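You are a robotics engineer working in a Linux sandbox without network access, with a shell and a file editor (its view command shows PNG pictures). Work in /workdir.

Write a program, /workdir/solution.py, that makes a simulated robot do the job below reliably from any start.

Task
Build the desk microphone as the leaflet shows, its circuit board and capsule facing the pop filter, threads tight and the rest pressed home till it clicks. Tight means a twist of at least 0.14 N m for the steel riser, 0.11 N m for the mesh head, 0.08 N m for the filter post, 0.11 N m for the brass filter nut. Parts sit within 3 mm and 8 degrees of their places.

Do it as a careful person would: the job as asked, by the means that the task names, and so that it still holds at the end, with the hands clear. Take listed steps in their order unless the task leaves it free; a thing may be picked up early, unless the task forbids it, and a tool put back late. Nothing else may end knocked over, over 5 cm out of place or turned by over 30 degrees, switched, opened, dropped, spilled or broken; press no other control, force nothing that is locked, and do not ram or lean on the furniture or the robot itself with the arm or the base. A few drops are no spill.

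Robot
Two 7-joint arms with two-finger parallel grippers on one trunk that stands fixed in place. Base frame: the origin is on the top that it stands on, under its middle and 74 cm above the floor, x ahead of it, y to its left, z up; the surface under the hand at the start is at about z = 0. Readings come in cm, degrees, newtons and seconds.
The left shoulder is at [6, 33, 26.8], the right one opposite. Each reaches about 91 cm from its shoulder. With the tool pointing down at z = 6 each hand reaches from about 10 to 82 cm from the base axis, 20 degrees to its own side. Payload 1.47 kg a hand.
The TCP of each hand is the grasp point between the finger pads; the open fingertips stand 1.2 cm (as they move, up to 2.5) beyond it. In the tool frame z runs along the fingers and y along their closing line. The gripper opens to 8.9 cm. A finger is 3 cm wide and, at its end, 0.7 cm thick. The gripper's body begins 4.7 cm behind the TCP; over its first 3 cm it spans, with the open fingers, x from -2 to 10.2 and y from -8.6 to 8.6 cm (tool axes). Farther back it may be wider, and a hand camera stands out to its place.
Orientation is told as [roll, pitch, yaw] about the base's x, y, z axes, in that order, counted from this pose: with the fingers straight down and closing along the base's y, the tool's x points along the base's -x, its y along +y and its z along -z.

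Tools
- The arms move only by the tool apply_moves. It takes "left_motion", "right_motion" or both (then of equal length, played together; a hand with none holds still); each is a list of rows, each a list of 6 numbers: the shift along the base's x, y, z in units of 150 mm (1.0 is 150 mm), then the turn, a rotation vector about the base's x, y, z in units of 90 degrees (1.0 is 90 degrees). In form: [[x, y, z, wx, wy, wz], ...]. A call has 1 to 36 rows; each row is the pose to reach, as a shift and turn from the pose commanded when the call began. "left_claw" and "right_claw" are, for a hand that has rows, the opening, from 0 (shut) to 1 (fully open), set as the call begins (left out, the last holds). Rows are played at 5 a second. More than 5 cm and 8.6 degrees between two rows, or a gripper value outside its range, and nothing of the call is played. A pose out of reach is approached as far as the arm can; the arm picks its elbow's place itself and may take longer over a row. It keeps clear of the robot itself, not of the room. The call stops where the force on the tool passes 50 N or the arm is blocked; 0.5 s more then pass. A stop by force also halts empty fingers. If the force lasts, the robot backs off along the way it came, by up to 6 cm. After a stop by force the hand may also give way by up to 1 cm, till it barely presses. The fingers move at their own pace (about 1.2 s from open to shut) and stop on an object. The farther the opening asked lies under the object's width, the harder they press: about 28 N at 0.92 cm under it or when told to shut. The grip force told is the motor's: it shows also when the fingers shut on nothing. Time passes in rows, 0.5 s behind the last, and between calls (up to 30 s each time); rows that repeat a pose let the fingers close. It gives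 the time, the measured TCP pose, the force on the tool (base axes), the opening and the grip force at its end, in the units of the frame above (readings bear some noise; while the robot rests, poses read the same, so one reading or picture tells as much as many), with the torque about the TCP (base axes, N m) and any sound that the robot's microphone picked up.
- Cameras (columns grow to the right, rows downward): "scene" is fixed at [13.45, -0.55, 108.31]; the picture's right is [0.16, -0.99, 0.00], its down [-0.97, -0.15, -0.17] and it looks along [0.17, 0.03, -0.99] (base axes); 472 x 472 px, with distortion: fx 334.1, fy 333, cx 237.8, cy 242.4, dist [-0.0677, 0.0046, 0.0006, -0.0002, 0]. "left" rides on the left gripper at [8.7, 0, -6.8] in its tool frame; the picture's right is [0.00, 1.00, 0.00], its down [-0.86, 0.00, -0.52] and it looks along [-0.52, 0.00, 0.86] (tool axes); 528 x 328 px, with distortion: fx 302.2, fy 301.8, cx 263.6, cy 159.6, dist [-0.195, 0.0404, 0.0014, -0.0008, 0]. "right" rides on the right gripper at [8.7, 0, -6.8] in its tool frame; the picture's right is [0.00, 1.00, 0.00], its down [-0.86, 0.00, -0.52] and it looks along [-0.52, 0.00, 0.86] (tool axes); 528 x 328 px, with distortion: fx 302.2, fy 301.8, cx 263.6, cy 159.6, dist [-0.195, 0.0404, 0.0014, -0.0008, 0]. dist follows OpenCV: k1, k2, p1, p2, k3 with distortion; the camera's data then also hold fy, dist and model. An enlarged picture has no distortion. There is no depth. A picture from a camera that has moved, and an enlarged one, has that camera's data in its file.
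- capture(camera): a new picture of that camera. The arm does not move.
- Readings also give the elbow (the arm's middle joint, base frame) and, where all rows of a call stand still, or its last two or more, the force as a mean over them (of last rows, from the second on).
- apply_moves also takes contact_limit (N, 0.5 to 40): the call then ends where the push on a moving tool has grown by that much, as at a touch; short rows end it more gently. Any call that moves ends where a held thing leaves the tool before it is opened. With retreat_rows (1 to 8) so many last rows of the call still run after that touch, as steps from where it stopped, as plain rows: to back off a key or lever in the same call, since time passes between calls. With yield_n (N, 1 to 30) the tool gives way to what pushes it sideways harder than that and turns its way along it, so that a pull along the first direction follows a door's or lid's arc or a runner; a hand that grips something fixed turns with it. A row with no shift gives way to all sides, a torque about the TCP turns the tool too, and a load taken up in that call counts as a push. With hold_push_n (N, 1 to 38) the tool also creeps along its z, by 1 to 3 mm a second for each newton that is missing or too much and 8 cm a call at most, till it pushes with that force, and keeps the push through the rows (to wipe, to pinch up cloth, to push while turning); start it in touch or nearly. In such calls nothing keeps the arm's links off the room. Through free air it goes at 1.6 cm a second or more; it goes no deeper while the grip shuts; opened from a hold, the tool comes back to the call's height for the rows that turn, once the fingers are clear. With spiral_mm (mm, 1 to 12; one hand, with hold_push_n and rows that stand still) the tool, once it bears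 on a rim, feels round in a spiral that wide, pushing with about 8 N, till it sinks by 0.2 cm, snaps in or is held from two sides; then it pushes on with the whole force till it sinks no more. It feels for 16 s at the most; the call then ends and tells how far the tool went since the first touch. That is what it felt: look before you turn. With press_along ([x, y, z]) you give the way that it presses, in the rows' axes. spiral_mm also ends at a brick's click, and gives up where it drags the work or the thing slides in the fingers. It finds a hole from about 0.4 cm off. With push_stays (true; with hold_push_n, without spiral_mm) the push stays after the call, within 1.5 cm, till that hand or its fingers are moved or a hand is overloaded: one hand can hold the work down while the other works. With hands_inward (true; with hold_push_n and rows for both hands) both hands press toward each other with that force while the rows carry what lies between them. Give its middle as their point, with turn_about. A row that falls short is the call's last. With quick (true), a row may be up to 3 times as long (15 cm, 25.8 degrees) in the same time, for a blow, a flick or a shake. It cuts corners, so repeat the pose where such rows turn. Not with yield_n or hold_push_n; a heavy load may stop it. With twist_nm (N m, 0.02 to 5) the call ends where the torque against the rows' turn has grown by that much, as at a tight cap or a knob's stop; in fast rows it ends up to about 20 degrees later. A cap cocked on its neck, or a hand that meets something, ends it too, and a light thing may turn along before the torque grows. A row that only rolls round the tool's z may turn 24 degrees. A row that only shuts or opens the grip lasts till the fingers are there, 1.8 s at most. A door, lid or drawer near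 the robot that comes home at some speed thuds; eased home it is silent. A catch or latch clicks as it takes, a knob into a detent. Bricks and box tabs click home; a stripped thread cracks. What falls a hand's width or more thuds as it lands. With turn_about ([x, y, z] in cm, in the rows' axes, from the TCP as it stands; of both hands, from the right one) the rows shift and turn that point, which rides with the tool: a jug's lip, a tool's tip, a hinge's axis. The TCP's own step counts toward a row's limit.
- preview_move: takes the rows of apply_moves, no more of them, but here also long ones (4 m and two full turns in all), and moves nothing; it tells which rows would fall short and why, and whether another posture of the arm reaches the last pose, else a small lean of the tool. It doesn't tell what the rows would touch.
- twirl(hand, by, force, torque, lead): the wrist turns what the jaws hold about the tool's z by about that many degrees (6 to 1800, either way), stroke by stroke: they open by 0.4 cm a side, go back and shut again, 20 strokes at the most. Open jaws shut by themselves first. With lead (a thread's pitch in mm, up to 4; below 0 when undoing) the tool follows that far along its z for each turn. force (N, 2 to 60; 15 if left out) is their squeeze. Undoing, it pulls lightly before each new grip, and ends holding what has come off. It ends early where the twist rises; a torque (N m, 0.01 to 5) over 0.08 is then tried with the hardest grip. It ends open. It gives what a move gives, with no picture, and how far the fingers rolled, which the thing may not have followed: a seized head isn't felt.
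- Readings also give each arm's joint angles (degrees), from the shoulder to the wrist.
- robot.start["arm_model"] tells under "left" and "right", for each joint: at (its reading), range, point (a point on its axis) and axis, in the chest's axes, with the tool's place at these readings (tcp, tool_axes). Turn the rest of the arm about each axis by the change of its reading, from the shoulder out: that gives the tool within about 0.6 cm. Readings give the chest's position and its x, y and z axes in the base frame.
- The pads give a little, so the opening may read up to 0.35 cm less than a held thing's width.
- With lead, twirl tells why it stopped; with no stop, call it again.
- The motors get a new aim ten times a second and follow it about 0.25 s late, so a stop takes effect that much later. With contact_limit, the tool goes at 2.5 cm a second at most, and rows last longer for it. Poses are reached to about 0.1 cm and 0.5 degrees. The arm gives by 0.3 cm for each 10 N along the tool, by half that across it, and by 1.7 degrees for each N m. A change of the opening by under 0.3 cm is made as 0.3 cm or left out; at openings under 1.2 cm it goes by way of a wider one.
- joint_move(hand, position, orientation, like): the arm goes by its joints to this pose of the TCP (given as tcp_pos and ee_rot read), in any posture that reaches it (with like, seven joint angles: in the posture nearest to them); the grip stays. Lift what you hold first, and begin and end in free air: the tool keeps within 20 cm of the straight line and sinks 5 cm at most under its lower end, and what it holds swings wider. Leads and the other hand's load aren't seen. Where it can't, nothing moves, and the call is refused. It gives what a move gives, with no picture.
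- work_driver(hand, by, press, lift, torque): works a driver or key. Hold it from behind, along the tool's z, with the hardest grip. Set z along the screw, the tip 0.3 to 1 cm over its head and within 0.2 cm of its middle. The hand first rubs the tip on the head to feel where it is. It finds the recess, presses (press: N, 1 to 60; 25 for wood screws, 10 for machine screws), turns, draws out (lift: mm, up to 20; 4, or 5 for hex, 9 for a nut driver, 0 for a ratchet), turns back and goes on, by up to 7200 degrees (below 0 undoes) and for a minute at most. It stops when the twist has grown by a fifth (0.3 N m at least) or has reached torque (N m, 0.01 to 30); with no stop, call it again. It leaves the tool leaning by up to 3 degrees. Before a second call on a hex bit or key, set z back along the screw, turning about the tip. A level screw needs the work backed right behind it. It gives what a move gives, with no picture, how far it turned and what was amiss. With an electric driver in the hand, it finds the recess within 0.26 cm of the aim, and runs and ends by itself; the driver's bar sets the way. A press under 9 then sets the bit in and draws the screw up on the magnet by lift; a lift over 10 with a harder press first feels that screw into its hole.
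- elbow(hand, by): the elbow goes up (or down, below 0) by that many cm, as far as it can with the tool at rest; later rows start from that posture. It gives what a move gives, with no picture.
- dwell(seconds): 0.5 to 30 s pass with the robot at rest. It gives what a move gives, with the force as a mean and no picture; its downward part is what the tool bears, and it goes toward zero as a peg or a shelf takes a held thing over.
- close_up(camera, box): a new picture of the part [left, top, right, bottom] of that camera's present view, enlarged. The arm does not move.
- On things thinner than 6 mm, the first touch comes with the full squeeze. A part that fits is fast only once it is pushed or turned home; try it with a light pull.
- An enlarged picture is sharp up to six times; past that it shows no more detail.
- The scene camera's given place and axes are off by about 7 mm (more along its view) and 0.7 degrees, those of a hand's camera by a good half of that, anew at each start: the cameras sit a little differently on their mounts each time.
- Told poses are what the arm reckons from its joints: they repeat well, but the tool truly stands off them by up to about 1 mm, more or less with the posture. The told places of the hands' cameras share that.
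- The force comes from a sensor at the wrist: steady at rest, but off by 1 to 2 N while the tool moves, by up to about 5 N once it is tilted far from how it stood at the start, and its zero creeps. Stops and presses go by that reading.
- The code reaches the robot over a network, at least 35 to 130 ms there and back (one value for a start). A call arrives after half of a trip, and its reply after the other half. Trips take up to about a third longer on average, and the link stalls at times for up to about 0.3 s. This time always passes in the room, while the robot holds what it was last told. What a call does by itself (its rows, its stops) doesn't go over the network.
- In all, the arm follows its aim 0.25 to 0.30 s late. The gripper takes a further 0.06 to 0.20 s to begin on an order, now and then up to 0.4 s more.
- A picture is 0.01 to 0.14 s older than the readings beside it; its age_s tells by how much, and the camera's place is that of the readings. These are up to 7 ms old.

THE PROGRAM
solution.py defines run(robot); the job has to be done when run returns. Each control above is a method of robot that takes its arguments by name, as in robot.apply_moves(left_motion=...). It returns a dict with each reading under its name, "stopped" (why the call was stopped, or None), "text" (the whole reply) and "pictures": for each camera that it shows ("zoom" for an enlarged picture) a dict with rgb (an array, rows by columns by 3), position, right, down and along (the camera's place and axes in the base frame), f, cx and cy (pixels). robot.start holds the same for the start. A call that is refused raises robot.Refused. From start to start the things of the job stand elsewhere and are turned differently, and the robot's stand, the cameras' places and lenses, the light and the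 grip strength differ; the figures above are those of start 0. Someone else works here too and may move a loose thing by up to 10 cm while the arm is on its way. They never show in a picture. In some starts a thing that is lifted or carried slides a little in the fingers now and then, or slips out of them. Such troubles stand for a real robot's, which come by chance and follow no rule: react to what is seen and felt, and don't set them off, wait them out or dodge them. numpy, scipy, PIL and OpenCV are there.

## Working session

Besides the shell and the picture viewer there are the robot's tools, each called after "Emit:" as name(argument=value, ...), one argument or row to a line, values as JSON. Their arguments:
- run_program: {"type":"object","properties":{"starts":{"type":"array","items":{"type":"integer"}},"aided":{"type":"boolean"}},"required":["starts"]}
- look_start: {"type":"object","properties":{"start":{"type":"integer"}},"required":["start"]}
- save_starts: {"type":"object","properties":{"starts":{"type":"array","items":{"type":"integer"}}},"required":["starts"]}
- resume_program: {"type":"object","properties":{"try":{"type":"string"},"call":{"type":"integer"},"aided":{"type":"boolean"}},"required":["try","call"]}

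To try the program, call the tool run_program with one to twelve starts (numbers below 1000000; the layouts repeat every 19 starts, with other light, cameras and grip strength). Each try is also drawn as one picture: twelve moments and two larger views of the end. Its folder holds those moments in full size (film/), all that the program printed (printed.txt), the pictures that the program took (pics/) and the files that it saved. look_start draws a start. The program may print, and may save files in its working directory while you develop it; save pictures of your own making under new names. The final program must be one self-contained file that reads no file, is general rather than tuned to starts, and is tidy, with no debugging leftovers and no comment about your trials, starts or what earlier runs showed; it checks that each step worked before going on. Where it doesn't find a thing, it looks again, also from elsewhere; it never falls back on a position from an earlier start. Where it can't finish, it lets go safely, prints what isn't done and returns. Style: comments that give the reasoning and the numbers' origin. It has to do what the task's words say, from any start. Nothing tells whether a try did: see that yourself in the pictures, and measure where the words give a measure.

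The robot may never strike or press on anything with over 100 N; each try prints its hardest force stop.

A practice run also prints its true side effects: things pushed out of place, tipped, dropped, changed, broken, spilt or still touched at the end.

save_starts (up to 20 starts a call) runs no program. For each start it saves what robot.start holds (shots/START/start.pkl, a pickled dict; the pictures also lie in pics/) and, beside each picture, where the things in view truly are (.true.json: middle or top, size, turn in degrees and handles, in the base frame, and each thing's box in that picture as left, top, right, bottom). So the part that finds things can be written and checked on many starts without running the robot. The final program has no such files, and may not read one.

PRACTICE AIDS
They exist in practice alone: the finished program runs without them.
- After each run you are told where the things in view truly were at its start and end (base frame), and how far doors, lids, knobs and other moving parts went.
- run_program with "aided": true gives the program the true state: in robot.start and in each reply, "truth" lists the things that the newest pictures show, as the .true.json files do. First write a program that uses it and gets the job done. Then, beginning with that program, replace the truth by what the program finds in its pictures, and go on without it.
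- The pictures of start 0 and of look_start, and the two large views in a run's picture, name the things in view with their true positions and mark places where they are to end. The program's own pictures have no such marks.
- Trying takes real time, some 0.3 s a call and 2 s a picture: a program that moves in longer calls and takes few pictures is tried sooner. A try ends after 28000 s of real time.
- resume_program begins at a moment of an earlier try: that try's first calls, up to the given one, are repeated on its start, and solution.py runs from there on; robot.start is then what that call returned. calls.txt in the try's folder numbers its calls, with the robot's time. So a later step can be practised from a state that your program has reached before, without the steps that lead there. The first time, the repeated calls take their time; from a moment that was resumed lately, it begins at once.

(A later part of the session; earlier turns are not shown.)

```bash
cd /workdir && cat src/e_arm.py src/f_find.py src/g_lens.py
```

```text
# ======================================================================================
# The arms: kinematics from the robot's own model, and the hand's outline.
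# ======================================================================================
FULL_OPENING = 8.9
JOINT_MARGIN = 3.0      # degrees: the robot's choice of posture differs from Chain's by about 2


def tip_reach(opening):
    """How far the fingertips stand beyond the TCP (found by touching the bench with them)."""
    return float(np.interp(opening, [0, 1, 2, 3, 4, 5, 7, 8.9], [2.42, 2.46, 2.49, 2.47, 2.38, 2.26, 1.82, 1.17]))


def hand_shape(opening, load=None):
    """The hand and what it holds, as (pose, boxes) pairs. Boxes are alike on both sides of y, and are rows of
    low corner, high corner and rounding. The sizes were felt out by touching the bench with the hand."""
    tip, half = tip_reach(opening), opening / 2
    boxes = [[-1.55, half, tip - 4.0, 1.55, half + 0.6, tip, 0],            # fingertip
             [-1.5, half, tip - 5.0, 1.5, half + 1.4, tip - 0.95, 0],       # finger
             [-1.7, half, tip - 7.0, 1.7, half + 2.4, tip - 3.9, 0],        # linkage
             [-1.7, half, tip - 8.0, 1.7, half + 4.0, tip - 5.5, 0],
             [-1.7, 0, -9.0, 1.7, min(half + 5.2, 8.6), -4.2, 0],           # knuckle
             [-2.0, 0, -8.0, 2.0, 5.3, -4.7, 0],                            # body
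             [-1.75, 0, -15.0, 1.75, 3.3, -8.0, 2.0],
             [-5.55, 0, -15.0, 0, 1.65, -8.4, 0],                           # cable guard
             [3.0, 0, -10.0, 9.8, 1.0, -7.8, 1.6],                          # camera
             [0, 0, -27.0, 0, 0, -15.0, 4.2]]                               # wrist
    shape = [(pose(), np.array(boxes))]
    if load:
        half = load.part.corners.max(0) - load.part.middle
        shape.append((load.G @ pose(load.part.middle), np.array([[*(-half * [1, 0, 1]), *half, 0]])))
    return shape


class Chain:
    """One arm's kinematics."""

    def __init__(self, model, chest):
        self.at = np.array(model['at'], float)
        self.limits = np.array(model['range'], float)
        self.points = apply(chest, model['point'])
        self.axes = unit(np.array(model['axis']) @ chest[:3, :3].T)
        self.tool = chest @ pose(model['tcp'], Rotation.from_matrix(np.array(model['tool_axes']).T).as_matrix())
        self.shoulder = self.points[1]

    def forward(self, q):
        """The joints' points and axes, and the tool's pose, at the joint angles q."""
        R, t = np.eye(3), np.zeros(3)
        points, axes = np.empty((7, 3)), np.empty((7, 3))
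        for i in range(7):
            points[i], axes[i] = R @ self.points[i] + t, R @ self.axes[i]
            R = R @ rot(self.axes[i], q[i] - self.at[i])
            t = points[i] - R @ self.points[i]
        return points, axes, pose(t, R) @ self.tool

    def solve(self, goal, q, upright=0.0, steps=30):
        """Joint angles near q that reach the goal, or None. upright pulls the elbow upward."""
        q = np.array(q, float)
        lever = 20.0    # cm: weighs a turn against a shift
        for _ in range(steps):
            points, axes, T = self.forward(q)
            turn = np.radians(rotvec(goal[:3, :3] @ T[:3, :3].T))
            miss = np.r_[goal[:3, 3] - T[:3, 3], lever * turn]
            J = np.vstack([np.cross(axes, T[:3, 3] - points).T, lever * axes.T])
            solver = J.T @ np.linalg.inv(J @ J.T + np.eye(6))
            wish = np.zeros(7)
            wish[2] = -np.radians(q[2]) * upright
            step = np.degrees(solver @ miss + wish - solver @ (J @ wish))
            if np.linalg.norm(miss) < 0.05 and np.abs(step).max() < 1:
                return q
            q = q + step * min(1.0, 25 / np.abs(step).max())
        return q if np.linalg.norm(miss) < 0.3 else None

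    def margin(self, q):
        return min((q - self.limits[:, 0]).min(), (self.limits[:, 1] - q).min())


# ======================================================================================
# Telling the parts from the bench, and from each other.
# ======================================================================================
BENCH_TINT = np.array([-0.42, -0.19])   # the blue mat's log(R/B) and log(G/B) under white light


def tint_of(rgb, blur):
    logs = np.log(cv2.GaussianBlur(rgb.astype(np.float32), (0, 0), blur) + 6)
    return logs[..., :2] - logs[..., 2:]


def colour_cast(view):
    """By how much this camera and the light shift all colours; the mat fills most of a wide picture."""
    tint = tint_of(view.rgb, 3)[view.rgb[..., 2] > 60]
    return np.median(tint[tint[:, 0] < np.percentile(tint[:, 0], 10) + 0.2], 0) - BENCH_TINT


class Colours:
    """What a picture's pixels show, at about the given number of pixels per cm."""

    def __init__(self, view, cast, scale, shrink=1.0):
        self.shrink = shrink
        rgb, blocked, plate = (cv2.resize(a.astype(np.uint8), None, fx=shrink, fy=shrink, interpolation=cv2.INTER_AREA)
                               for a in (view.rgb, view.blocked, view.plate & ~view.blocked))
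        tint = tint_of(rgb, 0.8) - cast
        strength, hue = np.linalg.norm(tint, axis=2), np.degrees(np.arctan2(tint[..., 1], tint[..., 0])) % 360
        vivid = (strength > 0.35) & (blocked == 0)
        self.hues = {'red': vivid & ((hue < 16) | (hue > 320)), 'orange': vivid & (hue > 14) & (hue < 35),
                     'yellow': vivid & (hue > 33) & (hue < 65), 'green': vivid & (hue > 80) & (hue < 175),
                     'blue': vivid & (hue > 195) & (hue < 230) & (strength > 0.72)}
        # The bench is a wide stretch that is blue and without edges; so is the plate, but grey. Shade keeps their tints.
        plate = plate > 0
        if plate.any():
            tint[plate] += BENCH_TINT - np.median(tint[plate], 0)
        off = np.linalg.norm(tint - BENCH_TINT, axis=2)
        light = np.log(cv2.GaussianBlur(rgb.astype(np.float32).mean(2), (0, 0), 1.0) + 10)
        smooth = np.hypot(cv2.Sobel(light, -1, 1, 0), cv2.Sobel(light, -1, 0, 1)) / 8 < 0.04
        plain = ((off < 0.24) & smooth & (blocked == 0)).astype(np.uint8)
        _, labels, stats, _ = cv2.connectedComponentsWithStats(plain, connectivity=4)
        wide = stats[:, cv2.CC_STAT_AREA] > 14 * scale ** 2      # more than fits inside the ring
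        wide[0] = False
        self.bench = wide[labels] | ((cv2.dilate(wide[labels].astype(np.uint8), disc(1)) > 0) & (off < 0.24))
        for ground in (plate, ~plate):
            if (self.bench & ground).any():
                light[ground] -= np.median(light[self.bench & ground])
        self.pale = (light > -0.1) & ~(self.bench | self.hues['yellow'] | self.hues['orange'])      # paper: 0.35
        # Evidence of a thing, from -1 to 1. Sharp shadows and mirrored blue say next to nothing.
        sure = np.maximum((off - 0.12) / 0.15, (light - 0.2) / 0.15)
        shade = np.clip((-light - 0.15) / 0.5, 0, 0.7)
        self.evidence = np.where(self.bench, shade - 1, np.clip(sure, 0.25, 1)).astype(np.float32) * (blocked == 0)

    def place(self, patches):
        return [(patch + 0.5) * self.shrink - 0.5 for patch in patches]

    def suits(self, name, T, mask):
        """Whether the pixels under the mask have the colours of that part in the pose T."""
        shares = {hue: where[mask].mean() for hue, where in self.hues.items()}
        hue, least = HUES.get(name, (None, 0))
        least *= name != 'mount' or T[2, 2] > -0.3      # its red cord hardly shows from below
        foreign = sum(share for other, share in shares.items() if other != hue)
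        return shares.get(hue, 0) >= least and foreign < (0.25 if hue is None else 0.35 + shares[hue])


def stencil(patches, shape, rim):
    """1 inside a shape and -0.5 in a rim around it: a thing must fill it and end with it."""
    inside = paint(patches, shape)
    return (1.5 * inside - 0.5 * cv2.dilate(inside, disc(rim))).astype(np.float32)


def guesses(part, view, colours, at, spread):
    """Poses within spread of the point at whose outlines match the picture best."""
    scale = view.scale(at) * colours.shrink
    rim, slack = max(2, round(0.35 * scale)), int(spread * scale) + 1
    border = int(part.size * scale * 1.5) + slack + rim
    evidence = cv2.copyMakeBorder(colours.evidence, *[border] * 4, cv2.BORDER_CONSTANT, value=0)
    found = []
    for k, rest in enumerate(part.rests):
        upright = abs(rest[2, 2]) > 0.999
        span = PERIOD.get(part.name, 360 * (part.name in ROLLS)) if upright else 360
        for yaw in np.arange(0, span or 1, 10 if part.size > 9 else 15):
            R = rot(Z, yaw) @ rest
            rise = part.centre(part.resting(R, at))[2]
            below = view.at_height(view.project(at), rise) * [1, 1, 0] + Z * at[2]
            T = part.resting(R, below)
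            patches = colours.place(view.outline(part.solids, T))
            low = np.floor(np.vstack(patches).min(0)).astype(int) - rim - 1
            size = np.ceil(np.vstack(patches).max(0)).astype(int) + rim + 2 - low
            (left, top), (right, bottom) = low + border - slack, low + size + border + slack
            if min(left, top) < 0 or right > evidence.shape[1] or bottom > evidence.shape[0]:
                continue
            shape = stencil([patch - low for patch in patches], size[::-1], rim)
            _, merit, _, best = cv2.minMaxLoc(cv2.matchTemplate(evidence[top:bottom, left:right], shape, cv2.TM_CCORR))
            middle = part.centre(T)
            move = view.at_height(view.project(middle) + (np.array(best) - slack) / colours.shrink, middle[2]) - middle
            found.append((merit, merit / np.abs(shape).sum(), k, yaw, shifted(T, move)))
    found.sort(key=lambda guess: -guess[0])
    kept = []
    for merit, share, k, yaw, T in found:
        others = [yaw2 for k2, yaw2, _ in kept if k2 == k]      # in the same rest
        if share > 0.25 and merit > 0.7 * found[0][0] and (not others or len(kept) < 8) \
                and len(others) < 4 and all(abs(wrap(yaw - yaw2)) > 25 for yaw2 in others):
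            kept.append((k, yaw, T))
    return [T for _, _, T in kept]


def edges_of(solids, view, others=()):
    """What fit_edges needs to draw a shape for this view, with a point for every five pixels."""
    return view, lambda T: visible_edges(solids, T, view.eye, max(0.08, 5 / view.scale(T[:3, 3])), others)


def on_bench(part, T):
    """The ways in which a resting part can differ from the pose T."""
    lying = abs(T[2, 2]) < 0.999
    turns = [15 * Z * (lying or part.name in ROLLS), 15 * T[:3, 2] * (lying and part.name == 'frame')]
    return freedom([X, Y], turns)


def recognise(parts, view, cast, at, spread, expected=None):
    """The (merit, part, pose) of every reading of what this picture shows near the point at."""
    def covered(part, T):
        return paint(colours.place(view.outline(part.solids, T)), colours.bench.shape)

    readings = []
    shrink = min(1.0, (7 if min(part.size for part in parts) < 16 else 3) / view.scale(at))
    colours = Colours(view, cast, view.scale(at) * shrink, shrink)
    for part in parts:
        tries = [T for T in guesses(part, view, colours, at, spread) if colours.suits(part.name, T, covered(part, T) > 0)]
        for T in tries + [part.T] * (part is expected):
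            sight = edges_of(part.solids, view)
            T = settle(sight, T, (X, Y), 0.7, Z, 20 * (part.name in ROLLS or abs(T[2, 2]) < 0.999))
            T, support = fit_edges([sight], T, on_bench(part, T))
            inside = covered(part, T)
            rim = cv2.dilate(inside, disc(3)) > cv2.dilate(inside, disc(1))
            if inside.any() and rim.any():
                contrast = (colours.evidence[inside > 0].mean() - colours.evidence[rim].mean()) / 2
                readings.append((support + contrast, part, T))
    return sorted(readings, key=lambda reading: -reading[0])


# ======================================================================================
# The hand as its own camera sees it. The camera sits on its mount up to 1 cm and 0.7
# degrees off its told place, so the true place is worked out from the fingers' outlines.
# ======================================================================================
TOLD_MOUNT = pose([8.645, 0, -6.74], rot(Y, -31.27) @ rot(Z, 90))     # the told camera, in the tool's axes

# Straight stretches of one finger's outline in the tool's axes, with the jaws wide open and shut.
FINGER_EDGES = {
    'open': [((1.70, 5.025, 0.05), (1.70, 5.025, 0.70)), ((0.92, 5.708, -2.05), (0.91, 5.708, -0.45)),
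             ((1.62, 4.64, 0.907), (1.62, 4.94, 0.907)), ((-0.85, 4.44, 1.076), (1.15, 4.44, 1.089)),
             ((-1.464, 4.44, -1.3), (-1.476, 4.44, 0.5))],
    'shut': [((1.69, 0.585, 1.25), (1.69, 0.585, 1.90)), ((0.91, 1.268, -0.85), (0.90, 1.268, 0.75)),
             ((1.61, 0.2, 2.100), (1.61, 0.5, 2.100)), ((0.90, 0.8, 1.134), (0.90, 1.15, 1.134))],
}


def finger_edges(view, state):
    ends = np.array(FINGER_EDGES[state])
    ends = np.vstack([ends, ends * [1, -1, 1]])
    points = np.vstack([np.linspace(a, b, 14) for a, b in ends])
    ways = np.repeat(unit(ends[:, 1] - ends[:, 0]), 14, 0)
    return view, lambda T: (apply(T, points), ways @ T[:3, :3].T)


def finger_solids(opening):
    """The fingers and their knuckles, as far as they stand in the camera's view."""
    tip, half = tip_reach(opening), opening / 2
    return [box(x, sorted(side * (half + np.array(y))), (tip - z[0], tip - z[1])) for side in (-1, 1)
            for x, y, z in (((-1.6, 1.7), (0, 0.6), (4.0, 0)), ((-0.9, 0.95), (0, 1.3), (5.0, 1.2)),
                            ((-1.6, 1.7), (0, 2.2), (7.0, 3.9)), ((-1.6, 1.7), (0, 4.0), (8.0, 5.5)))]


def rough_mount(picture):
    """The camera's place in the tool's axes, from a wide picture with the jaws open."""
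    sight = finger_edges(View(picture, TOLD_MOUNT), 'open')
    T, _ = max((fit_edges([sight], settle(sight, pose(Z * depth), (X, Y), 1.2), freedom(shift=0.5, turn=0.7))
                for depth in (-0.9, -0.45, 0, 0.45, 0.9)), key=lambda fit: fit[1])
    return inv(T) @ TOLD_MOUNT


def exact_mount(pictures, mount):
    """The same from enlarged (picture, jaws' state) pairs, and how well they bear it out."""
    sights = [finger_edges(View(picture, mount), state) for picture, state in pictures]
    T, support = fit_edges(sights, pose(), freedom(shift=0.5, turn=2.0))
    return inv(T) @ mount, support
```

```bash
cd /workdir && cat src/h_hand.py src/i_room.py
```

```text
# ======================================================================================
# One hand: its moves, its readings and its camera.
# ======================================================================================
GIVE = np.array([0.025, 0.025, 0.05])       # cm that the arm gives for each N, across the upright tool and along it


class Setback(Exception):
    """Something didn't go as planned. The step is begun again from what is then seen."""


class Moved(Setback):
    """A part isn't where it was; the plan itself was sound."""


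class NoWay(Setback):
    """A held part can't be brought to where it should go."""


class GiveUp(Exception):
    """The job can't be finished."""


# A held part, its pose in the tool's axes, the jaws' opening on it, and its axes if it is put down again.
Load = namedtuple('Load', 'part G width R')


class Hand:
    def __init__(self, robot, side):
        self.robot, self.side = robot, side
        self.outward = 1 if side == 'left' else -1
        self.chain = Chain(robot.start['arm_model'][side],
                           pose(robot.start['chest position'], np.array(robot.start['chest axes']).T))
        self.lens = View(robot.start['pictures'][side], pose())
        self.mount, self.cast = None, None      # see calibrate
        self.bias = np.zeros(3)
        self.load, self.parked = None, False
        self.sounds, self.stopped = '', ''      # what has been heard, and why the last move ended early
        self.read(robot.start)
        # Parked, the arm stretches out and back. That turns its shoulder and elbow away from the other arm's work.
        self.rest = self.stance(125, 50)

    def read(self, reply):
        told = {key[len(self.side) + 1:]: value for key, value in reply.items() if key.startswith(self.side)}
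        self.T = pose(told['tcp_pos'] + self.bias,
                      Rotation.from_euler('xyz', told['ee_rot'], degrees=True).as_matrix() @ TOOL_DOWN)
        self.q, self.opening = np.array(told['joint angles'], float), told['width']
        self.gripping = told['gripper_force'] > 5 and self.opening > 0.3
        self.force, self.torque = np.array(told['contact_force'], float), np.array(told['torque'], float)
        self.sounds += ' '.join(line for line in reply['text'].split('\n') if line.startswith('heard'))

    def check_hold(self):
        """The jaws are told to shut all the time, so they close in when a part gets away."""
        load = self.load
        if self.opening > load.width - 0.3 and 'left the tool' not in self.stopped:
            return
        self.read(self.robot.dwell(seconds=1.5))
        if self.opening < 0.15:
            self.load = None
            load.part.lose(self.T[:3, 3])
            raise Setback(f'the {load.part.name} slipped out of the fingers')
        if self.opening < load.width - 0.3:
            self.load = load._replace(width=self.opening)
            raise Setback(f'the {load.part.name} has shifted in the fingers')

    @property
    def height(self):
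        return self.T[2, 3]

    # ---- moves
    def follow(self, poses, opening=None, **options):
        """Plays the poses as rows. Returns whether a limit among the options ended them early."""
        self.parked = False
        poses = list(poses) or [self.T]
        if opening is not None:
            options[self.side + '_claw'] = float(np.clip(opening / FULL_OPENING, 0, 1))
        while poses:
            # A call's turns are told from its first pose, so they have to stay under half a turn.
            turning = np.cumsum([apart(A, B)[1] for A, B in zip([self.T] + poses, poses[:36])])
            count = max(1, int((turning < 165).sum()))
            self.call('apply_moves', **self.rows(poses[:count]), **options)
            if 'left the tool' in self.stopped:     # check_hold has found nothing amiss, so go on
                poses = poses[np.argmin([sum(apart(self.T, T)) for T in poses[:count]]):]
                continue
            goal, poses = poses[count - 1], poses[count:]
            if self.stopped and 'blocked' not in self.stopped and {'contact_limit', 'twist_nm', 'hold_push_n'} & set(options):
                return True
            shift, turn = apart(self.T, goal)
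            if self.stopped or turn > 5 or (shift > 1.5 and 'hold_push_n' not in options):
                raise Setback(f"the {self.side} arm didn't get to where it was sent")
        return False

    def rows(self, poses):
        rows, turn = [], np.zeros(3)
        for T in poses:
            short = rotvec(T[:3, :3] @ self.T[:3, :3].T)
            turn = min(short, short - 360 * unit(short), key=lambda each: np.linalg.norm(each - turn))   # past half a turn
            rows.append(np.r_[(T[:3, 3] - self.T[:3, 3]) / 15, turn / 90].round(5).tolist())
        return {self.side + '_motion': rows}

    def nudge(self, shift=(0, 0, 0), yaw=0.0):
        """A small step from the commanded pose, which under load is not where the tool is; then a short rest."""
        self.call('apply_moves', **{self.side + '_motion': [[*(np.array(shift) / 15).tolist(), 0, 0, yaw / 90]] * 3})

    def can_follow(self, poses):
        """Asks the robot whether its own body and joints allow this way."""
        poses = [self.T] + poses
        while len(poses) > 37:      # the pose that is missed the least is left out, till they fit into one call
            flat = np.array([(T[:3] * [10, 10, 10, 1]).ravel() for T in poses])
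            steps, skips = (np.linalg.norm(flat[k:] - flat[:-k], axis=1) for k in (1, 2))
            del poses[1 + np.argmin(steps[1:] + steps[:-1] - 0.9 * skips)]
        try:
            return 'would fall short' not in self.robot.preview_move(**self.rows(poses[1:]))['text']
        except self.robot.Refused:
            return False

    def call(self, control, **arguments):
        try:
            reply = getattr(self.robot, control)(**arguments)
        except self.robot.Refused as refusal:
            raise Setback(f'a move of the {self.side} arm was refused ({refusal})') from None
        self.read(reply)
        self.stopped = reply['stopped'] or ''
        if self.load:
            self.check_hold()

    def go(self, T, opening=None, step=3.0, **options):
        return self.follow(way(self.T, T, step), opening, **options)

    def rise(self, by, step=3.0, **options):
        return self.go(shifted(self.T, by * Z), step=step, **options)

    def rest_a_moment(self):
        """The readings of a tool at rest are means, and free of the errors that moving brings."""
        self.call('dwell', seconds=0.6)

    def jaws(self, opening):
        self.follow([self.T], opening)

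    def push(self, force, **options):
        self.follow([self.T] * 6, hold_push_n=force, **options)

    def ease(self, zero, ways=(1, 1, 1)):
        """Lets the arm's spring go slack in these directions; zero is the force read in free air."""
        self.nudge((self.force - zero) * GIVE * ways)

    def jump(self, T, q):
        """To the pose T by the joints, in the posture q. Only for an empty hand, high over the bench."""
        for bearing in (55, 10):        # the robot finds no way where the straight line leads over its shoulder
            with suppress(Setback):
                return self.by_joints(T, q)
            self.by_joints(*self.stance(bearing))
        return self.by_joints(T, q)

    def by_joints(self, T, q):
        self.parked = False
        angles = Rotation.from_matrix(T[:3, :3] @ TOOL_DOWN).as_euler('xyz', degrees=True)
        self.call('joint_move', hand=self.side, position=T[:3, 3].tolist(), orientation=angles.tolist(), like=q.tolist())
        if apart(self.T, T)[0] > 1.5:
            raise Setback(f"the {self.side} arm didn't get to where it was sent")

    def stance(self, bearing, reach=36):
        """A high pose with the arm swung outward by so many degrees and the wrist unwound, and its posture."""
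        bearing *= self.outward
        T = pose(self.chain.shoulder + reach * level(bearing) + 14 * Z, tool_axes(bearing + 180))
        return T, self.postures(T)[0]

    def strain(self, points):
        """A cost for working at these points: the arm does best from 28 to 48 cm off its shoulder."""
        span = np.linalg.norm((points - self.chain.shoulder)[..., :2], axis=-1)
        return 0.02 * (np.abs(span - 38) - 10).clip(min=0) ** 2

    def postures(self, T):
        """The elbow-up postures that reach T, those far from the joints' limits first."""
        base = -self.outward * heading(T[:3, 3] - self.chain.shoulder)
        wrist = wrap(-180 + self.outward * yaw_of(T) + base)
        wrists = [wrist] + [wrist - 360 * np.sign(wrist)] * int(abs(wrist) > 150)
        found = [self.chain.solve(T, [base, -20, 0, 130, 0, 80, q7], 0.5, 60) for q7 in wrists]
        return sorted((q for q in found if q is not None and self.chain.margin(q) > JOINT_MARGIN),
                      key=lambda q: -self.chain.margin(q))

    # ---- pictures
    def wide(self):
        return self.robot.capture(camera=self.side)['pictures'][self.side]

    def enlarged(self, points, margin):
        """An enlarged picture of these points (given in the camera's axes) and a margin round them."""
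        pixels = self.lens.project(points)
        low, high = pixels.min(0), pixels.max(0)
        half = (high - low) / 2 + margin * self.lens.scale(np.mean(points, 0))
        half = np.array([WIDTH, HEIGHT]) / 2 * np.clip(max(2 * half / [WIDTH, HEIGHT]), 1 / 6, 1)     # sharp up to 6 times
        middle = np.clip((low + high) / 2, half, [WIDTH, HEIGHT] - half)
        frame = np.r_[middle - half, middle + half].round().astype(int).tolist()
        return self.robot.close_up(camera=self.side, box=frame)['pictures']['zoom']

    def view(self, points=None, margin=1.0):
        """A new picture, wide or enlarged round the points."""
        picture = self.wide() if points is None else self.enlarged(apply(inv(self.T @ self.mount), points), margin)
        axes = Rotation.from_matrix(np.array([picture[key] for key in ('right', 'down', 'along')]).T).as_matrix()
        # The camera's told place is steadier than the TCP's reading, so the tool's pose is taken from it.
        T = pose(picture['position'], axes) @ inv(TOLD_MOUNT)
        self.bias += 0.3 * (T - self.T)[:3, 3]
        self.T = T
        view = View(picture, T @ self.mount)
        view.blocked = view.cover(finger_solids(self.opening), T, 0.01 * view.focal[0])
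        if self.load:
            view.blocked |= view.cover(self.load.part.solids, T @ self.load.G, 5)
        return view

    def calibrate(self):
        """Works out the camera's true place from the fingers, seen open and shut against the bench."""
        self.jaws(FULL_OPENING)
        mount, pictures = rough_mount(self.wide()), []
        for state, side in (('open', (1, 1, 1)), ('open', (1, -1, 1)), ('shut', None)):
            ends = np.reshape(FINGER_EDGES[state], (-1, 3))
            if state == 'shut':
                self.follow([self.T] * 2, 0)
            points = ends * side if side else np.vstack([ends, ends * [1, -1, 1]])
            pictures.append((self.enlarged(apply(inv(mount), points), 0.6), state))
        self.jaws(FULL_OPENING)
        self.mount, support = exact_mount(pictures, mount)
        self.cast = colour_cast(self.view())
        return support > 0.6


# ======================================================================================
# What stands in the hand's way, as balls: rows of x, y, z and radius.
# ======================================================================================
ROOMY = 4.0         # cm: a gap counts no more for being wider than this
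CELL = 1.5          # cm: the grid on which the leaflet, the bin and the like are mapped
LOW = 14.0          # only the pale leaflet is taller than this; the soldering station comes next, at 13.5
HIGH = 36.0         # the TCP's height for free moves: 10 cm over the tallest thing, the leaflet


def balls(points, radius):
    return np.c_[points, np.full(len(points), radius)]


def rod(a, b, radius):
    return balls(np.linspace(a, b, int(np.linalg.norm(np.subtract(a, b)) / (0.6 * radius)) + 2), radius)


# The scene camera's mast: foot, bracket and pole, measured in pictures.
MAST = np.vstack([rod((0, 0, 0), (0, 0, 4), 5.5), rod((-9, 0, 8), (5, 0, 8), 4.0), rod((0, 0, 10), (-6, 0, 70), 3.0)])


class Clutter:
    """The space ahead of the robot counts as filled until the bench has been seen through it."""

    def __init__(self):
        self.cells = np.moveaxis(np.mgrid[26:86:CELL, -75:76:CELL, 1:28:CELL], 0, -1)
        self.filled = np.ones(self.cells.shape[:3], bool)
        self.balls = np.zeros((0, 4))

    def carve(self, view, bare, low):
        """The masks tell which pixels show the bare bench, and which show nothing taller than LOW."""
        cells = self.cells[self.filled]
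        pixels = view.project(cells)
        seen = view.shows(pixels)
        at = tuple(pixels[seen].round().astype(int).T[::-1])
        seen[seen] = bare[at] | (low[at] & (cells[seen, 2] > LOW))
        self.filled[self.filled] = ~seen
        # Nothing floats, or stands out from its base by more than two cells.
        self.filled &= binary_dilation(self.filled[..., 0], np.ones((5, 5)))[..., None]
        for k in range(1, self.filled.shape[2]):
            self.filled[..., k] &= binary_dilation(self.filled[..., k - 1], np.ones((3, 3)))
        self.balls = balls(self.cells[self.filled & ~binary_erosion(self.filled, border_value=1)], 0.8 * CELL)


def gap(T, shape, things):
    """The least distance between the things and a hand at the pose T."""
    least = ROOMY
    for place, boxes in shape:
        local = apply(inv(T @ place), things[:, :3])
        local[:, 1] = np.abs(local[:, 1])
        low, high, rounding = boxes[:, :3], boxes[:, 3:6], boxes[:, 6:]
        near = np.ones(len(things), bool)
        for k, (a, b) in enumerate(zip((low - rounding).min(0), (high + rounding).max(0))):
            near &= np.abs(local[:, k] - (a + b) / 2) < things[:, 3] + ROOMY + (b - a) / 2
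        outside = np.maximum(np.maximum(low[:, None] - local[near], local[near] - high[:, None]), 0)
        least = (np.linalg.norm(outside, axis=2) - rounding - things[near, 3]).min(initial=least)
    return least


def headroom(T, shape):
    """How high over the bench the lowest point of a hand at the pose T is."""
    heights = []
    for place, boxes in shape:
        up = (T @ place)[2]
        sides = np.minimum(boxes[:, :3] * up[:3], boxes[:, 3:6] * up[:3])
        sides[:, 1] = -boxes[:, 4] * abs(up[1])
        heights.append(up[3] + (sides.sum(1) - boxes[:, 6]).min())
    return min(heights)


def is_clear(poses, shape, things, least=0.2):
    """Whether the way on from the first pose keeps its distance: the least at its ends, up to 1.2 cm between."""
    for k in sorted(range(1, len(poses)), key=lambda k: abs(k - len(poses) / 2)):
        to_end = min(np.linalg.norm(poses[k][:3, 3] - end[:3, 3]) for end in (poses[0], poses[-1]))
        wanted = min(1.2, least + 0.08 * to_end)
        if headroom(poses[k], shape) < wanted - 0.4 or gap(poses[k], shape, things) < wanted:
            return False
    return True


def traced(chain, q, poses, things):
    """The posture after following the poses from q; None if the arm can't, or has no room."""
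    things = things[things[:, 2] + things[:, 3] > 4]
    girths = np.r_[7.5, 7.5, np.full(11, 5.5)]      # the upper arm's and the forearm's radius, with 1 cm to spare
    for T in poses[::2] + poses[-1:]:
        before, q = q, chain.solve(T, q)
        if q is None or chain.margin(q) < JOINT_MARGIN or np.abs(q - before).max() > 45:
            return None
        joints, axes, _ = chain.forward(q)
        forearm = joints[4] + np.outer(np.arange(0, 31, 6), axes[4]) * np.sign(axes[4] @ (joints[3] - joints[4]))
        wrist = [forearm[:2] + side * axes[5] for side in (-5.5, 5.5)]      # its housing bulges along the sixth axis
        arm = np.vstack([np.linspace(joints[1], joints[3], 4)[2:], forearm, *wrist, joints[6] - 9 * T[:3, 2]])
        if arm[:, 2].min() < 7 or (cdist(things[:, :3], arm) - girths - things[:, 3:]).min() < 0:
            return None
    return q


def upright(T):
    return pose(T[:3, 3], tool_axes(yaw_of(T)))


def through(*poses):
    """The way from the first pose through all the others. A pause at each keeps the arm from cutting the corner."""
    return [T for A, B in zip(poses, poses[1:]) if not alike(A, B, 0.01, 0.1) for T in way(A, B) + [B]]


def roomward(chain, T):
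    """The level direction from T toward more room: off the arm's own column, off the robot, or off the leaflet."""
    off = (T[:3, 3] - chain.shoulder) * [1, 1, 0]
    return unit(off) if np.linalg.norm(off) < 20 else X * (int(T[0, 3] < 32) - int(T[0, 3] > 44))


def freest(T, shape, things):
    """The level direction in which a hand that rises from T soonest gets room."""
    return max(map(level, range(0, 360, 20)),
               key=lambda out: sum(gap(shifted(T, far * (out + 0.3 * Z)), shape, things) / far for far in (1, 2.5, 6)))


def round_column(chain, poses):
    """The way through the poses, bent so that it stays 24 cm off the arm's own shoulder, if its ends do."""
    spans = [np.linalg.norm((T[:3, 3] - chain.shoulder)[:2]) for T in poses]
    least = min(24, spans[0], spans[-1])
    bent = [shifted(T, (T[:3, 3] - chain.shoulder) * [1, 1, 0] * max(0, least / span - 1)) for T, span in zip(poses, spans)]
    return [T for A, B in zip(bent, bent[1:]) for T in way(A, B)]


def ways_up(chain, q, T, shape, things):
    """Clear ways from T to where the hand may swing freely, each with the posture there. In a tight place,
    a way leads out of that before the hand is raised; far from the shoulder, it leads toward that."""
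    inward = (chain.shoulder - T[:3, 3]) * [0, 1, 0]
    for (up, out), share in product(((0, 0), (8, 0), (16, 0), (2, 8), (16, 10), (8, 16)), (0, 0.35)[:1 + (abs(inward[1]) > 35)]):
        bend = shifted(T, Z * np.clip(HIGH - T[2, 3], 0, up) + out * roomward(chain, T))
        top = np.maximum(bend[:3, 3] + share * inward, [22, -np.inf, HIGH])
        poses = through(T, bend, pose(top, tool_axes(yaw_of(T))))
        if is_clear([T] + poses, shape, things):
            q_top = traced(chain, q, poses, things)
            if q_top is not None:
                yield poses, q_top
```

```bash
cd /workdir && cat src/j_bench.py src/l_work.py src/n_run.py
```

```text
# ======================================================================================
# The bench: what is known to stand where, and the looking that keeps this true.
# ======================================================================================
LEAST_MERIT = 0.65      # see recognise: a true reading scores 0.75 or more,
SURE_MERIT = 1.1        # and a false one less than this

# Camera places, and the tool's yaw and pitch, for the left hand; the right one mirrors them. At a pitch of 31
# the camera looks straight down. The first looks back along the leaflet's slope; the first three together
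# show all of the bench ahead; the others show it again with the fingers elsewhere, and behind the arm's column.
LOOKOUTS = [((70, 22, 46), 180, 10), ((42, 48, 56), 180, 31), ((24, 20, 56), 0, 31), ((44, 4, 48), 180, 31),
            ((16, 60, 50), 0, 31), ((32, 46, 48), 0, 31), ((56, 42, 48), 180, 31), ((20, 4, 48), 0, 31), ((62, 12, 52), 180, 31)]


def thickness(mask):
    """For each pixel of a mask, its distance from the mask's border."""
    return cv2.distanceTransform(mask.astype(np.uint8), cv2.DIST_L2, 5)


def patches_of(mask):
    count, labels = cv2.connectedComponents(mask.astype(np.uint8))
    areas = np.bincount(labels.ravel())
    return (labels == k for k in range(1, count) if areas[k] > 20)


class Bench:
    def __init__(self, robot):
        self.hands = [Hand(robot, side) for side in ('left', 'right')]
        self.foot = Part('foot')
        self.loose = [Part(name) for name in ORDER[1:]]
        self.seats = {}         # the parts that are built in, with their poses in the foot's axes
        self.clutter = Clutter()

    def unheld(self, parts):
        return [part for part in parts if not any(hand.load and hand.load.part is part for hand in self.hands)]

    def standing(self):
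        return [part for part in self.unheld([self.foot] + self.loose) if part.T is not None]

    def missing(self):
        return [part for part in [self.foot] + self.loose if part.T is None and part.last_seen is not None]

    def foot_yaw(self):
        return heading(self.foot.T[:3, 0])

    def built_in(self, part):
        self.loose.remove(part)
        self.seats[part] = pose([*STEPS[part.name].xy, STEPS[part.name].home])
        self.foot.solids = self.foot.solids + moved(part.solids, self.seats[part])

    def things(self, hand, without=()):
        """What this hand has to keep clear of while the other one is parked."""
        places = [(part, part.T) for part in self.standing()]
        places += [(part, self.foot.T @ seat) for part, seat in self.seats.items() if self.foot.T is not None]
        found = [balls(apply(T, part.cloud), 0.15) for part, T in places if part not in without]
        for each in self.hands:
            base = each.chain.shoulder * [1, 1, 0]      # the robot keeps 7 cm from an arm's flange, 6 from its column
            found += [balls([base], 7.0), rod(base, each.chain.shoulder, 6.0)]
            if each is not hand:
                joints = each.chain.forward(each.rest[1])[0]
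                found += [rod(joints[1], joints[3], 8), rod(joints[3], joints[6], 8)]
        return np.vstack(found + [MAST, self.clutter.balls])

    # ---- moves of an empty hand
    def withdraw(self, hand):
        if hand.gripping and not hand.load:     # a step has broken off with the jaws on something that stays
            hand.jaws(hand.opening + 1.2)
        if hand.height < HIGH - 1:
            ways = ways_up(hand.chain, hand.q, hand.T, hand_shape(hand.opening, hand.load), self.things(hand))
            poses = next((poses for poses, _ in ways if hand.can_follow(poses)), None)
            if poses:
                return hand.follow(poses)
            try:
                hand.rise(HIGH - hand.height)
            except Setback:     # the robot's own body is in the way, so draw the hand in first
                hand.go(shifted(hand.T, 0.3 * (hand.stance(0)[0] - hand.T)[:3, 3]), contact_limit=5)
                raise
        return None

    def park(self, hand):
        if not hand.parked:
            self.withdraw(hand)
            hand.jump(*hand.rest)
            hand.parked = True

    def ready(self, hand):
        """Parks the other hand, and lifts this one to where it may swing."""
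        for other in self.hands:
            if other is not hand:
                self.park(other)
        self.withdraw(hand)
        if hand.opening < FULL_OPENING - 0.5:
            hand.jaws(FULL_OPENING)     # out of the camera's way

    # ---- looking
    def survey(self):
        """Both cameras are calibrated and look the whole bench over."""
        for hand in self.hands:
            hand.rise(max(0, HIGH + 4 - hand.height))
        for hand in self.hands:
            calibrated = False
            for lookout in LOOKOUTS[:3]:
                if self.go_to_lookout(hand, *lookout):
                    calibrated = calibrated or hand.calibrate()
                    self.look(hand)

    def search(self):
        """Looks for what is missing, first near where it was last seen, then everywhere and more closely."""
        for eager in (False, True):
            left = [(hand, *lookout) for hand in self.hands for lookout in (LOOKOUTS if eager else LOOKOUTS[1:5])]
            while left and self.missing():
                near = self.missing()[0].last_seen
                left.sort(key=lambda item: np.linalg.norm((np.multiply(item[1], [1, item[0].outward, 1]) - near)[:2]))
                hand = left[0][0]
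                if self.go_to_lookout(*left.pop(0)):
                    self.look(hand, eager)
                    if self.foot.T is not None and self.missing():
                        self.look_on_plate(hand)
        for part in self.missing():
            part.last_seen = None

    def go_to_lookout(self, hand, place, yaw, pitch):
        """Returns whether the hand got there."""
        R = tool_axes(yaw, pitch)
        T = pose(np.multiply(place, [1, hand.outward, 1]) - R @ TOLD_MOUNT[:3, 3], R)
        self.ready(hand)
        with suppress(Setback):
            hand.jump(T, hand.postures(T)[0])
        return alike(hand.T, T, 1.5, 5)

    def look(self, hand, eager=False):
        """Checks the known parts in a wide picture, and examines whatever else stands on the bench."""
        view = hand.view()
        scale = view.scale(view.at_height(view.centre, 0))
        colours = Colours(view, hand.cast, scale)
        for part in self.standing():
            core = thickness(view.cover(part.solids, part.T)) > 0.45 * scale
            if core.any() and view.shows(view.project(apply(part.T, part.corners))).mean() > 0.7 \
                    and not self.behind_column(view.eye, part.centre()):
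                bare = colours.bench[core].mean()       # polished steel may mirror the bench, so look closer
                steel = part.name not in HUES and part is not self.foot
                if bare > (0.06 if part is self.foot else 0.15) and not self.confirm(hand, part, [part]) \
                        and (bare > 0.6 or not steel):
                    part.lose()
        examined = np.zeros_like(view.blocked)
        while True:
            known = np.any([view.cover(part.solids, part.T, 0.6 * scale) for part in self.standing()] + [0 * examined], 0)
            blob, parts = self.next_blob(view, colours, scale, known, examined, eager)
            if blob is None:
                break
            rows, columns = np.nonzero(blob)
            low, high = np.array([columns.min(), rows.min()]), np.array([columns.max(), rows.max()])
            outline = [view.at_height(pixel, 0) for pixel in (low, high, (low[0], high[1]), (high[0], low[1]))]
            spread = np.clip(max(high - low) / scale / 2 - 1.5, 1.0, 4.0)
            found = self.identify(hand, parts, outline, view.at_height((low + high) / 2, 0), spread)
            taken = view.cover(found.solids, found.T, 1.2 * scale) if found else blob
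            examined |= taken if (taken & blob & ~examined).any() else blob
        # Small patches amid the bench are parts and their shadows; they hide no clutter.
        free = colours.bench | known
        for patch in patches_of(~free & ~view.blocked):
            if patch.sum() < 60 * scale ** 2 and not (patch[[0, -1]].any() or patch[:, [0, -1]].any()):
                free |= patch
        self.clutter.carve(view, thickness(free | view.blocked) > 0.4 * scale,
                           thickness(~(colours.pale | view.blocked)) > 3.5 * scale)     # its drawings are narrower

    def behind_column(self, eye, point):
        """Whether an arm's column hides the point. It mirrors the bench, and so would pass for that."""
        line = np.linspace(eye, point, 30)
        columns = [hand.chain.shoulder[:2] for hand in self.hands]
        return cdist(line[line[:, 2] < 36, :2], columns).min() < 7

    def next_blob(self, view, colours, scale, known, examined, eager):
        """The unexplained patch that is most likely a part, and the parts that it could be."""
        unknown = ~(colours.bench | view.blocked | known)
        core = thickness(unknown) > 3.6 * scale        # only the foot is thicker than 7 cm
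        best = 0.25 if eager else 0.75, None, None
        if self.foot.T is None:
            for patch in patches_of(core & ~examined):
                if 12 < patch.sum() / scale ** 2 < 120 and self.in_reach(view, patch):
                    return thickness(~patch) < 3.6 * scale, [self.foot]
        whole = thickness(np.pad(~view.blocked, 1))[1:-1, 1:-1] > 2
        for patch in patches_of(unknown & ~examined & (thickness(~core) > 4.2 * scale)):
            if 1.2 < patch.sum() / scale ** 2 < 110 and (colours.evidence[patch] > 0.9).sum() > 0.3 * scale ** 2 \
                    and (eager or whole[patch].all()) and self.in_reach(view, patch):
                around = thickness(~patch)
                alone = (colours.bench | known)[(around > 0.3 * scale) & (around < 1.0 * scale)].mean()
                best = max(best, (alone, patch, self.unheld(self.loose)), key=lambda item: item[0])
        return best[1:] if best[2] else (None, None)

    def in_reach(self, view, patch):
        p = view.at_height(np.argwhere(patch).mean(0)[::-1], 0)
        return 0 < p[0] < 76 and abs(p[1]) < 72 and all(np.linalg.norm((p - hand.chain.shoulder)[:2]) > 7 for hand in self.hands)

    def identify(self, hand, parts, outline, at, spread, expected=None):
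        """Which of the parts stands within this outline, going by an enlarged picture; its pose is noted.
        The point at lies on what it rests on."""
        view, on_plate = hand.view(outline, 1.8), at[2] > PLATE / 2 and self.foot.T is not None
        for other in self.standing():
            if other is not expected:
                solids = [LETTERING] + other.solids[1:] if on_plate and other is self.foot else other.solids
                view.blocked |= view.cover(solids, other.T, 0.15 * view.scale(at))
        if on_plate:
            view.plate = view.cover(self.foot.solids[:1], self.foot.T)
        readings = recognise(parts, view, hand.cast, at, spread, expected)
        for merit, part, T in sorted(readings, key=lambda reading: -reading[0] - 0.15 * (reading[1].T is None)):
            # It takes a better reading to move a known part, or to put one back to where it wasn't found before.
            least = LEAST_MERIT + 0.1 * sum(np.linalg.norm(part.centre(T) - place) < 4 for place in part.vacated)
            if part.T is not None:
                least = LEAST_MERIT if part is expected else np.clip(part.merit - 0.1, 0.85, SURE_MERIT)
            if merit > least and (not on_plate or view.plate[view.cover(part.solids, T)].any()):
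                part.T, part.merit = T, merit
                return part
        return None

    def look_on_plate(self, hand):
        """A part that has got away may have come to rest on the foot."""
        corners = apply(self.foot.T, self.foot.corners)
        if hand.lens.shows(hand.lens.project(apply(inv(hand.T @ hand.mount), corners))).mean() > 0.5:
            self.identify(hand, self.missing(), corners, self.foot.centre() * [1, 1, 0] + PLATE * Z, 9.0)

    def confirm(self, hand, part, rivals):
        """Measures a known part anew. Returns whether it is still there, and isn't one of its rivals after all."""
        eye, centre = hand.T @ hand.mount[:, 3], part.centre()
        at = centre + (centre - eye[:3]) * (centre[2] - part.floor()) / (eye[2] - centre[2])    # the ground right behind it
        return self.identify(hand, rivals, apply(part.T, part.corners), at, 1.2, part) is part

    def check(self, hand):
        """Looks whether everything still stands as it did when the move under way was planned."""
        before = [(part, part.centre()) for part in self.standing()]
        self.look(hand)
        for part, centre in before:
            if part.T is None or np.linalg.norm(part.centre() - centre) > 1.2:
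                raise Moved(f'the {part.name} has been moved')


# ======================================================================================
# Taking, carrying and putting down.
# ======================================================================================
def take(bench, plan):
    try:
        grasp(bench, plan)
    except Setback as setback:
        plan.part.upsets += isinstance(setback, Moved)
        if not isinstance(setback, Moved) or plan.part.upsets % 3 == 0:
            plan.part.shunned.append((plan.hand, plan.grip.T))      # the next attempt takes another grip
        raise


def grasp(bench, plan):
    """Goes down to the part, looking at it from high and from close by, and shuts the jaws on it."""
    part, hand = plan.part, plan.hand
    bench.ready(hand)
    hand.jump(plan.descent[0], plan.q)
    there = plan.descent[1:] + plan.approach
    if not (hand.can_follow(there) and any(hand.can_follow(there + poses + goal[1:]) for poses, goal in plan.onward)):
        raise Setback(f"the {hand.side} arm can't take the {part.name} that way")
    bench.check(hand)
    hand.follow(plan.descent[1:] + plan.descent[-1:], plan.opening)
    bench.check(hand)
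    if not bench.confirm(hand, part, bench.loose):
        part.lose()
        raise Moved(f"the {part.name} isn't where it was")
    grip = min(plan.grips(part), key=lambda grip: sum(apart(grip.T, plan.grip.T) / np.array([1, 10])), default=None)
    if grip is None or not alike(grip.T, plan.grip.T, 1.5, 15) or abs(grip.width - plan.grip.width) > 0.4:
        raise Moved(f'the {part.name} lies otherwise than it seemed')
    over = shifted(grip.T, plan.back)
    if not is_clear([over] + way(over, grip.T), hand_shape(hand.opening), bench.things(hand, [part]), -0.15):
        raise Setback(f'the {part.name} is too close to something')
    hand.follow(through(hand.T, over))
    if hand.go(grip.T, step=0.5, contact_limit=5) and not alike(hand.T, grip.T, 0.3, 3):
        hand.go(over)
        raise Setback(f'the hand met something on its way to the {part.name}')
    G = inv(hand.T) @ part.T
    G[1, 3] = (inv(grip.T) @ part.T)[1, 3]      # the jaws centre it
    hand.jaws(0)
    if not -0.45 < hand.opening - grip.width < 0.25:    # the pads give a little
        hand.jaws(plan.opening)
        hand.go(over)
        part.lose()
        raise Setback(f'the jaws missed the {part.name}')
    hand.load = Load(part, G, hand.opening, grip.R)


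def carry(bench, hand, goals):
    """Brings the held part to the first of the goals that it can, and returns that goal."""
    for poses, goal in carry_ways(bench, hand, hand.q, hand.T, hand.load, goals(bench, hand, hand.load)):
        if hand.can_follow(poses + goal[1:]):
            hand.follow(poses + poses[-1:])
            return goal
    raise NoWay(f'there is no way to carry the {hand.load.part.name}')


def let_go(hand, load, slack):
    """Opens the jaws and lifts them off the part."""
    hand.load = None
    top = apply(hand.T @ load.G, load.part.corners)[:, 2].max() + 0.5       # the fingers may have slid down it
    hand.jaws(load.width + slack)
    hand.rise(top + 1 - headroom(hand.T, hand_shape(hand.opening)), step=1.0)


def lower(hand, by):
    """Lowers the held part, by so much at most, till what is under it is felt."""
    zero, lowest = hand.force, shifted(hand.T, -by * Z)
    for _ in range(3):      # the sensor's noise may end the way down early
        if not hand.go(lowest, step=0.12, contact_limit=2.5) or (hand.force - zero)[2] > 1.5:
            break
    hand.ease(zero)


def put_down(bench, hand):
    """Sets the held part onto a free spot; if it hasn't been lifted yet and can't be, it stays where it is."""
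    part = hand.load.part
    try:
        goal = carry(bench, hand, bench_goals)[-1]
    except NoWay:
        if not alike(hand.T @ hand.load.G, part.T, 0.3, 5):
            raise
        part.shunned.append((hand, hand.T))
    else:
        lower(hand, hand.height - goal[2, 3] + 0.8)
        part.T, part.merit, part.shunned = part.righted(goal @ hand.load.G), 0.0, []
        if all(abs(part.T[2, 2] - rest[2, 2]) > 0.03 for rest in part.rests):
            part.lose()     # it will tip over into one of its rests
    let_go(hand, hand.load, 1.6)


# ======================================================================================
# The job.
# ======================================================================================
def hindrances(bench, part):
    """The part itself, and then the parts near it or near its seat, the nearest first."""
    places = np.array([part.centre(), apply(bench.foot.T, [*STEPS[part.name].xy, 0])])
    spans = {other: cdist([other.centre()], places).min() - other.height for other in bench.loose if other.T is not None}
    return sorted((other for other in spans if spans[other] < 18), key=lambda other: (other is not part, spans[other]))


def locate(bench, part):
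    bench.search()
    for needed in (bench.foot, part):
        if needed.T is None:
            raise GiveUp(f"the {needed.name} can't be found")


def set_aside(bench, part):
    """Puts a part down on a free spot, upright if it can be turned on the way. Returns whether there is a way to."""
    locate(bench, part)
    for wary, grips in product((25, 5)[:1 + bool(part.shunned)], (next_grips, shifting_grips)):
        plan = plan_taking(bench, part, grips, bench_goals, wary)
        if plan:
            take(bench, plan)
            put_down(bench, plan.hand)
            return True
    return False


def advance(bench, part, cleared):
    """Does the next thing that the part needs: it is built in, or turned upright, or room is made for that."""
    if part.T is None and resume_on_seat(bench, part):
        return None
    locate(bench, part)
    ready = part.tilt() < 5
    plan = plan_taking(bench, part, next_grips, seat_goals if ready else bench_goals)
    if plan:
        take(bench, plan)
        return (build_in if ready else put_down)(bench, plan.hand)
    for other in hindrances(bench, part):
        if cleared.count(other) < (3 if other is part else 1) and set_aside(bench, other):
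            return cleared.append(other)
    raise GiveUp(f'there is no way to take the {part.name}')


def shut_in(bench):
    """The parts that the growing microphone would leave no room to take."""
    later, found = copy.copy(bench), []
    later.foot, later.loose, later.seats = copy.copy(bench.foot), list(bench.loose), {}
    for part in bench.loose:
        if part.T is not None and later.seats and np.linalg.norm(part.centre() - bench.foot.centre()) < 22 \
                and not plan_taking(later, part, next_grips, bench_goals):
            found.append(part)
        later.built_in(part)
    return found


def attempt(bench, action, *arguments):
    """Does something, beginning with both hands empty. Returns whether it went through."""
    try:
        for hand in bench.hands:
            if hand.load:
                put_down(bench, hand)
        action(bench, *arguments)
        return True
    except Setback as setback:
        print(f'Setback: {setback}.')
        return False


def work_on(bench, part):
    cleared = []
    for _ in range(20):
        attempt(bench, advance, part, cleared)
        if part in bench.seats:
            return
    raise GiveUp(f'the {part.name} could not be built in')


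def leave(bench):
    """Sets down whatever is still held, and takes both hands away."""
    for hand in bench.hands:
        with suppress(Setback):
            if hand.load:
                lower(hand, hand.height)
                let_go(hand, hand.load, 1.6)
        with suppress(Setback):
            bench.park(hand)


def run(robot):
    bench = Bench(robot)
    try:
        bench.survey()
        bench.search()
        for part in shut_in(bench) if bench.foot.T is not None else ():
            any(attempt(bench, set_aside, part) for _ in range(6))
        for part in list(bench.loose):
            work_on(bench, part)
    except (GiveUp, Setback) as reason:
        print(f'Not done: {reason}.')
    leave(bench)
```

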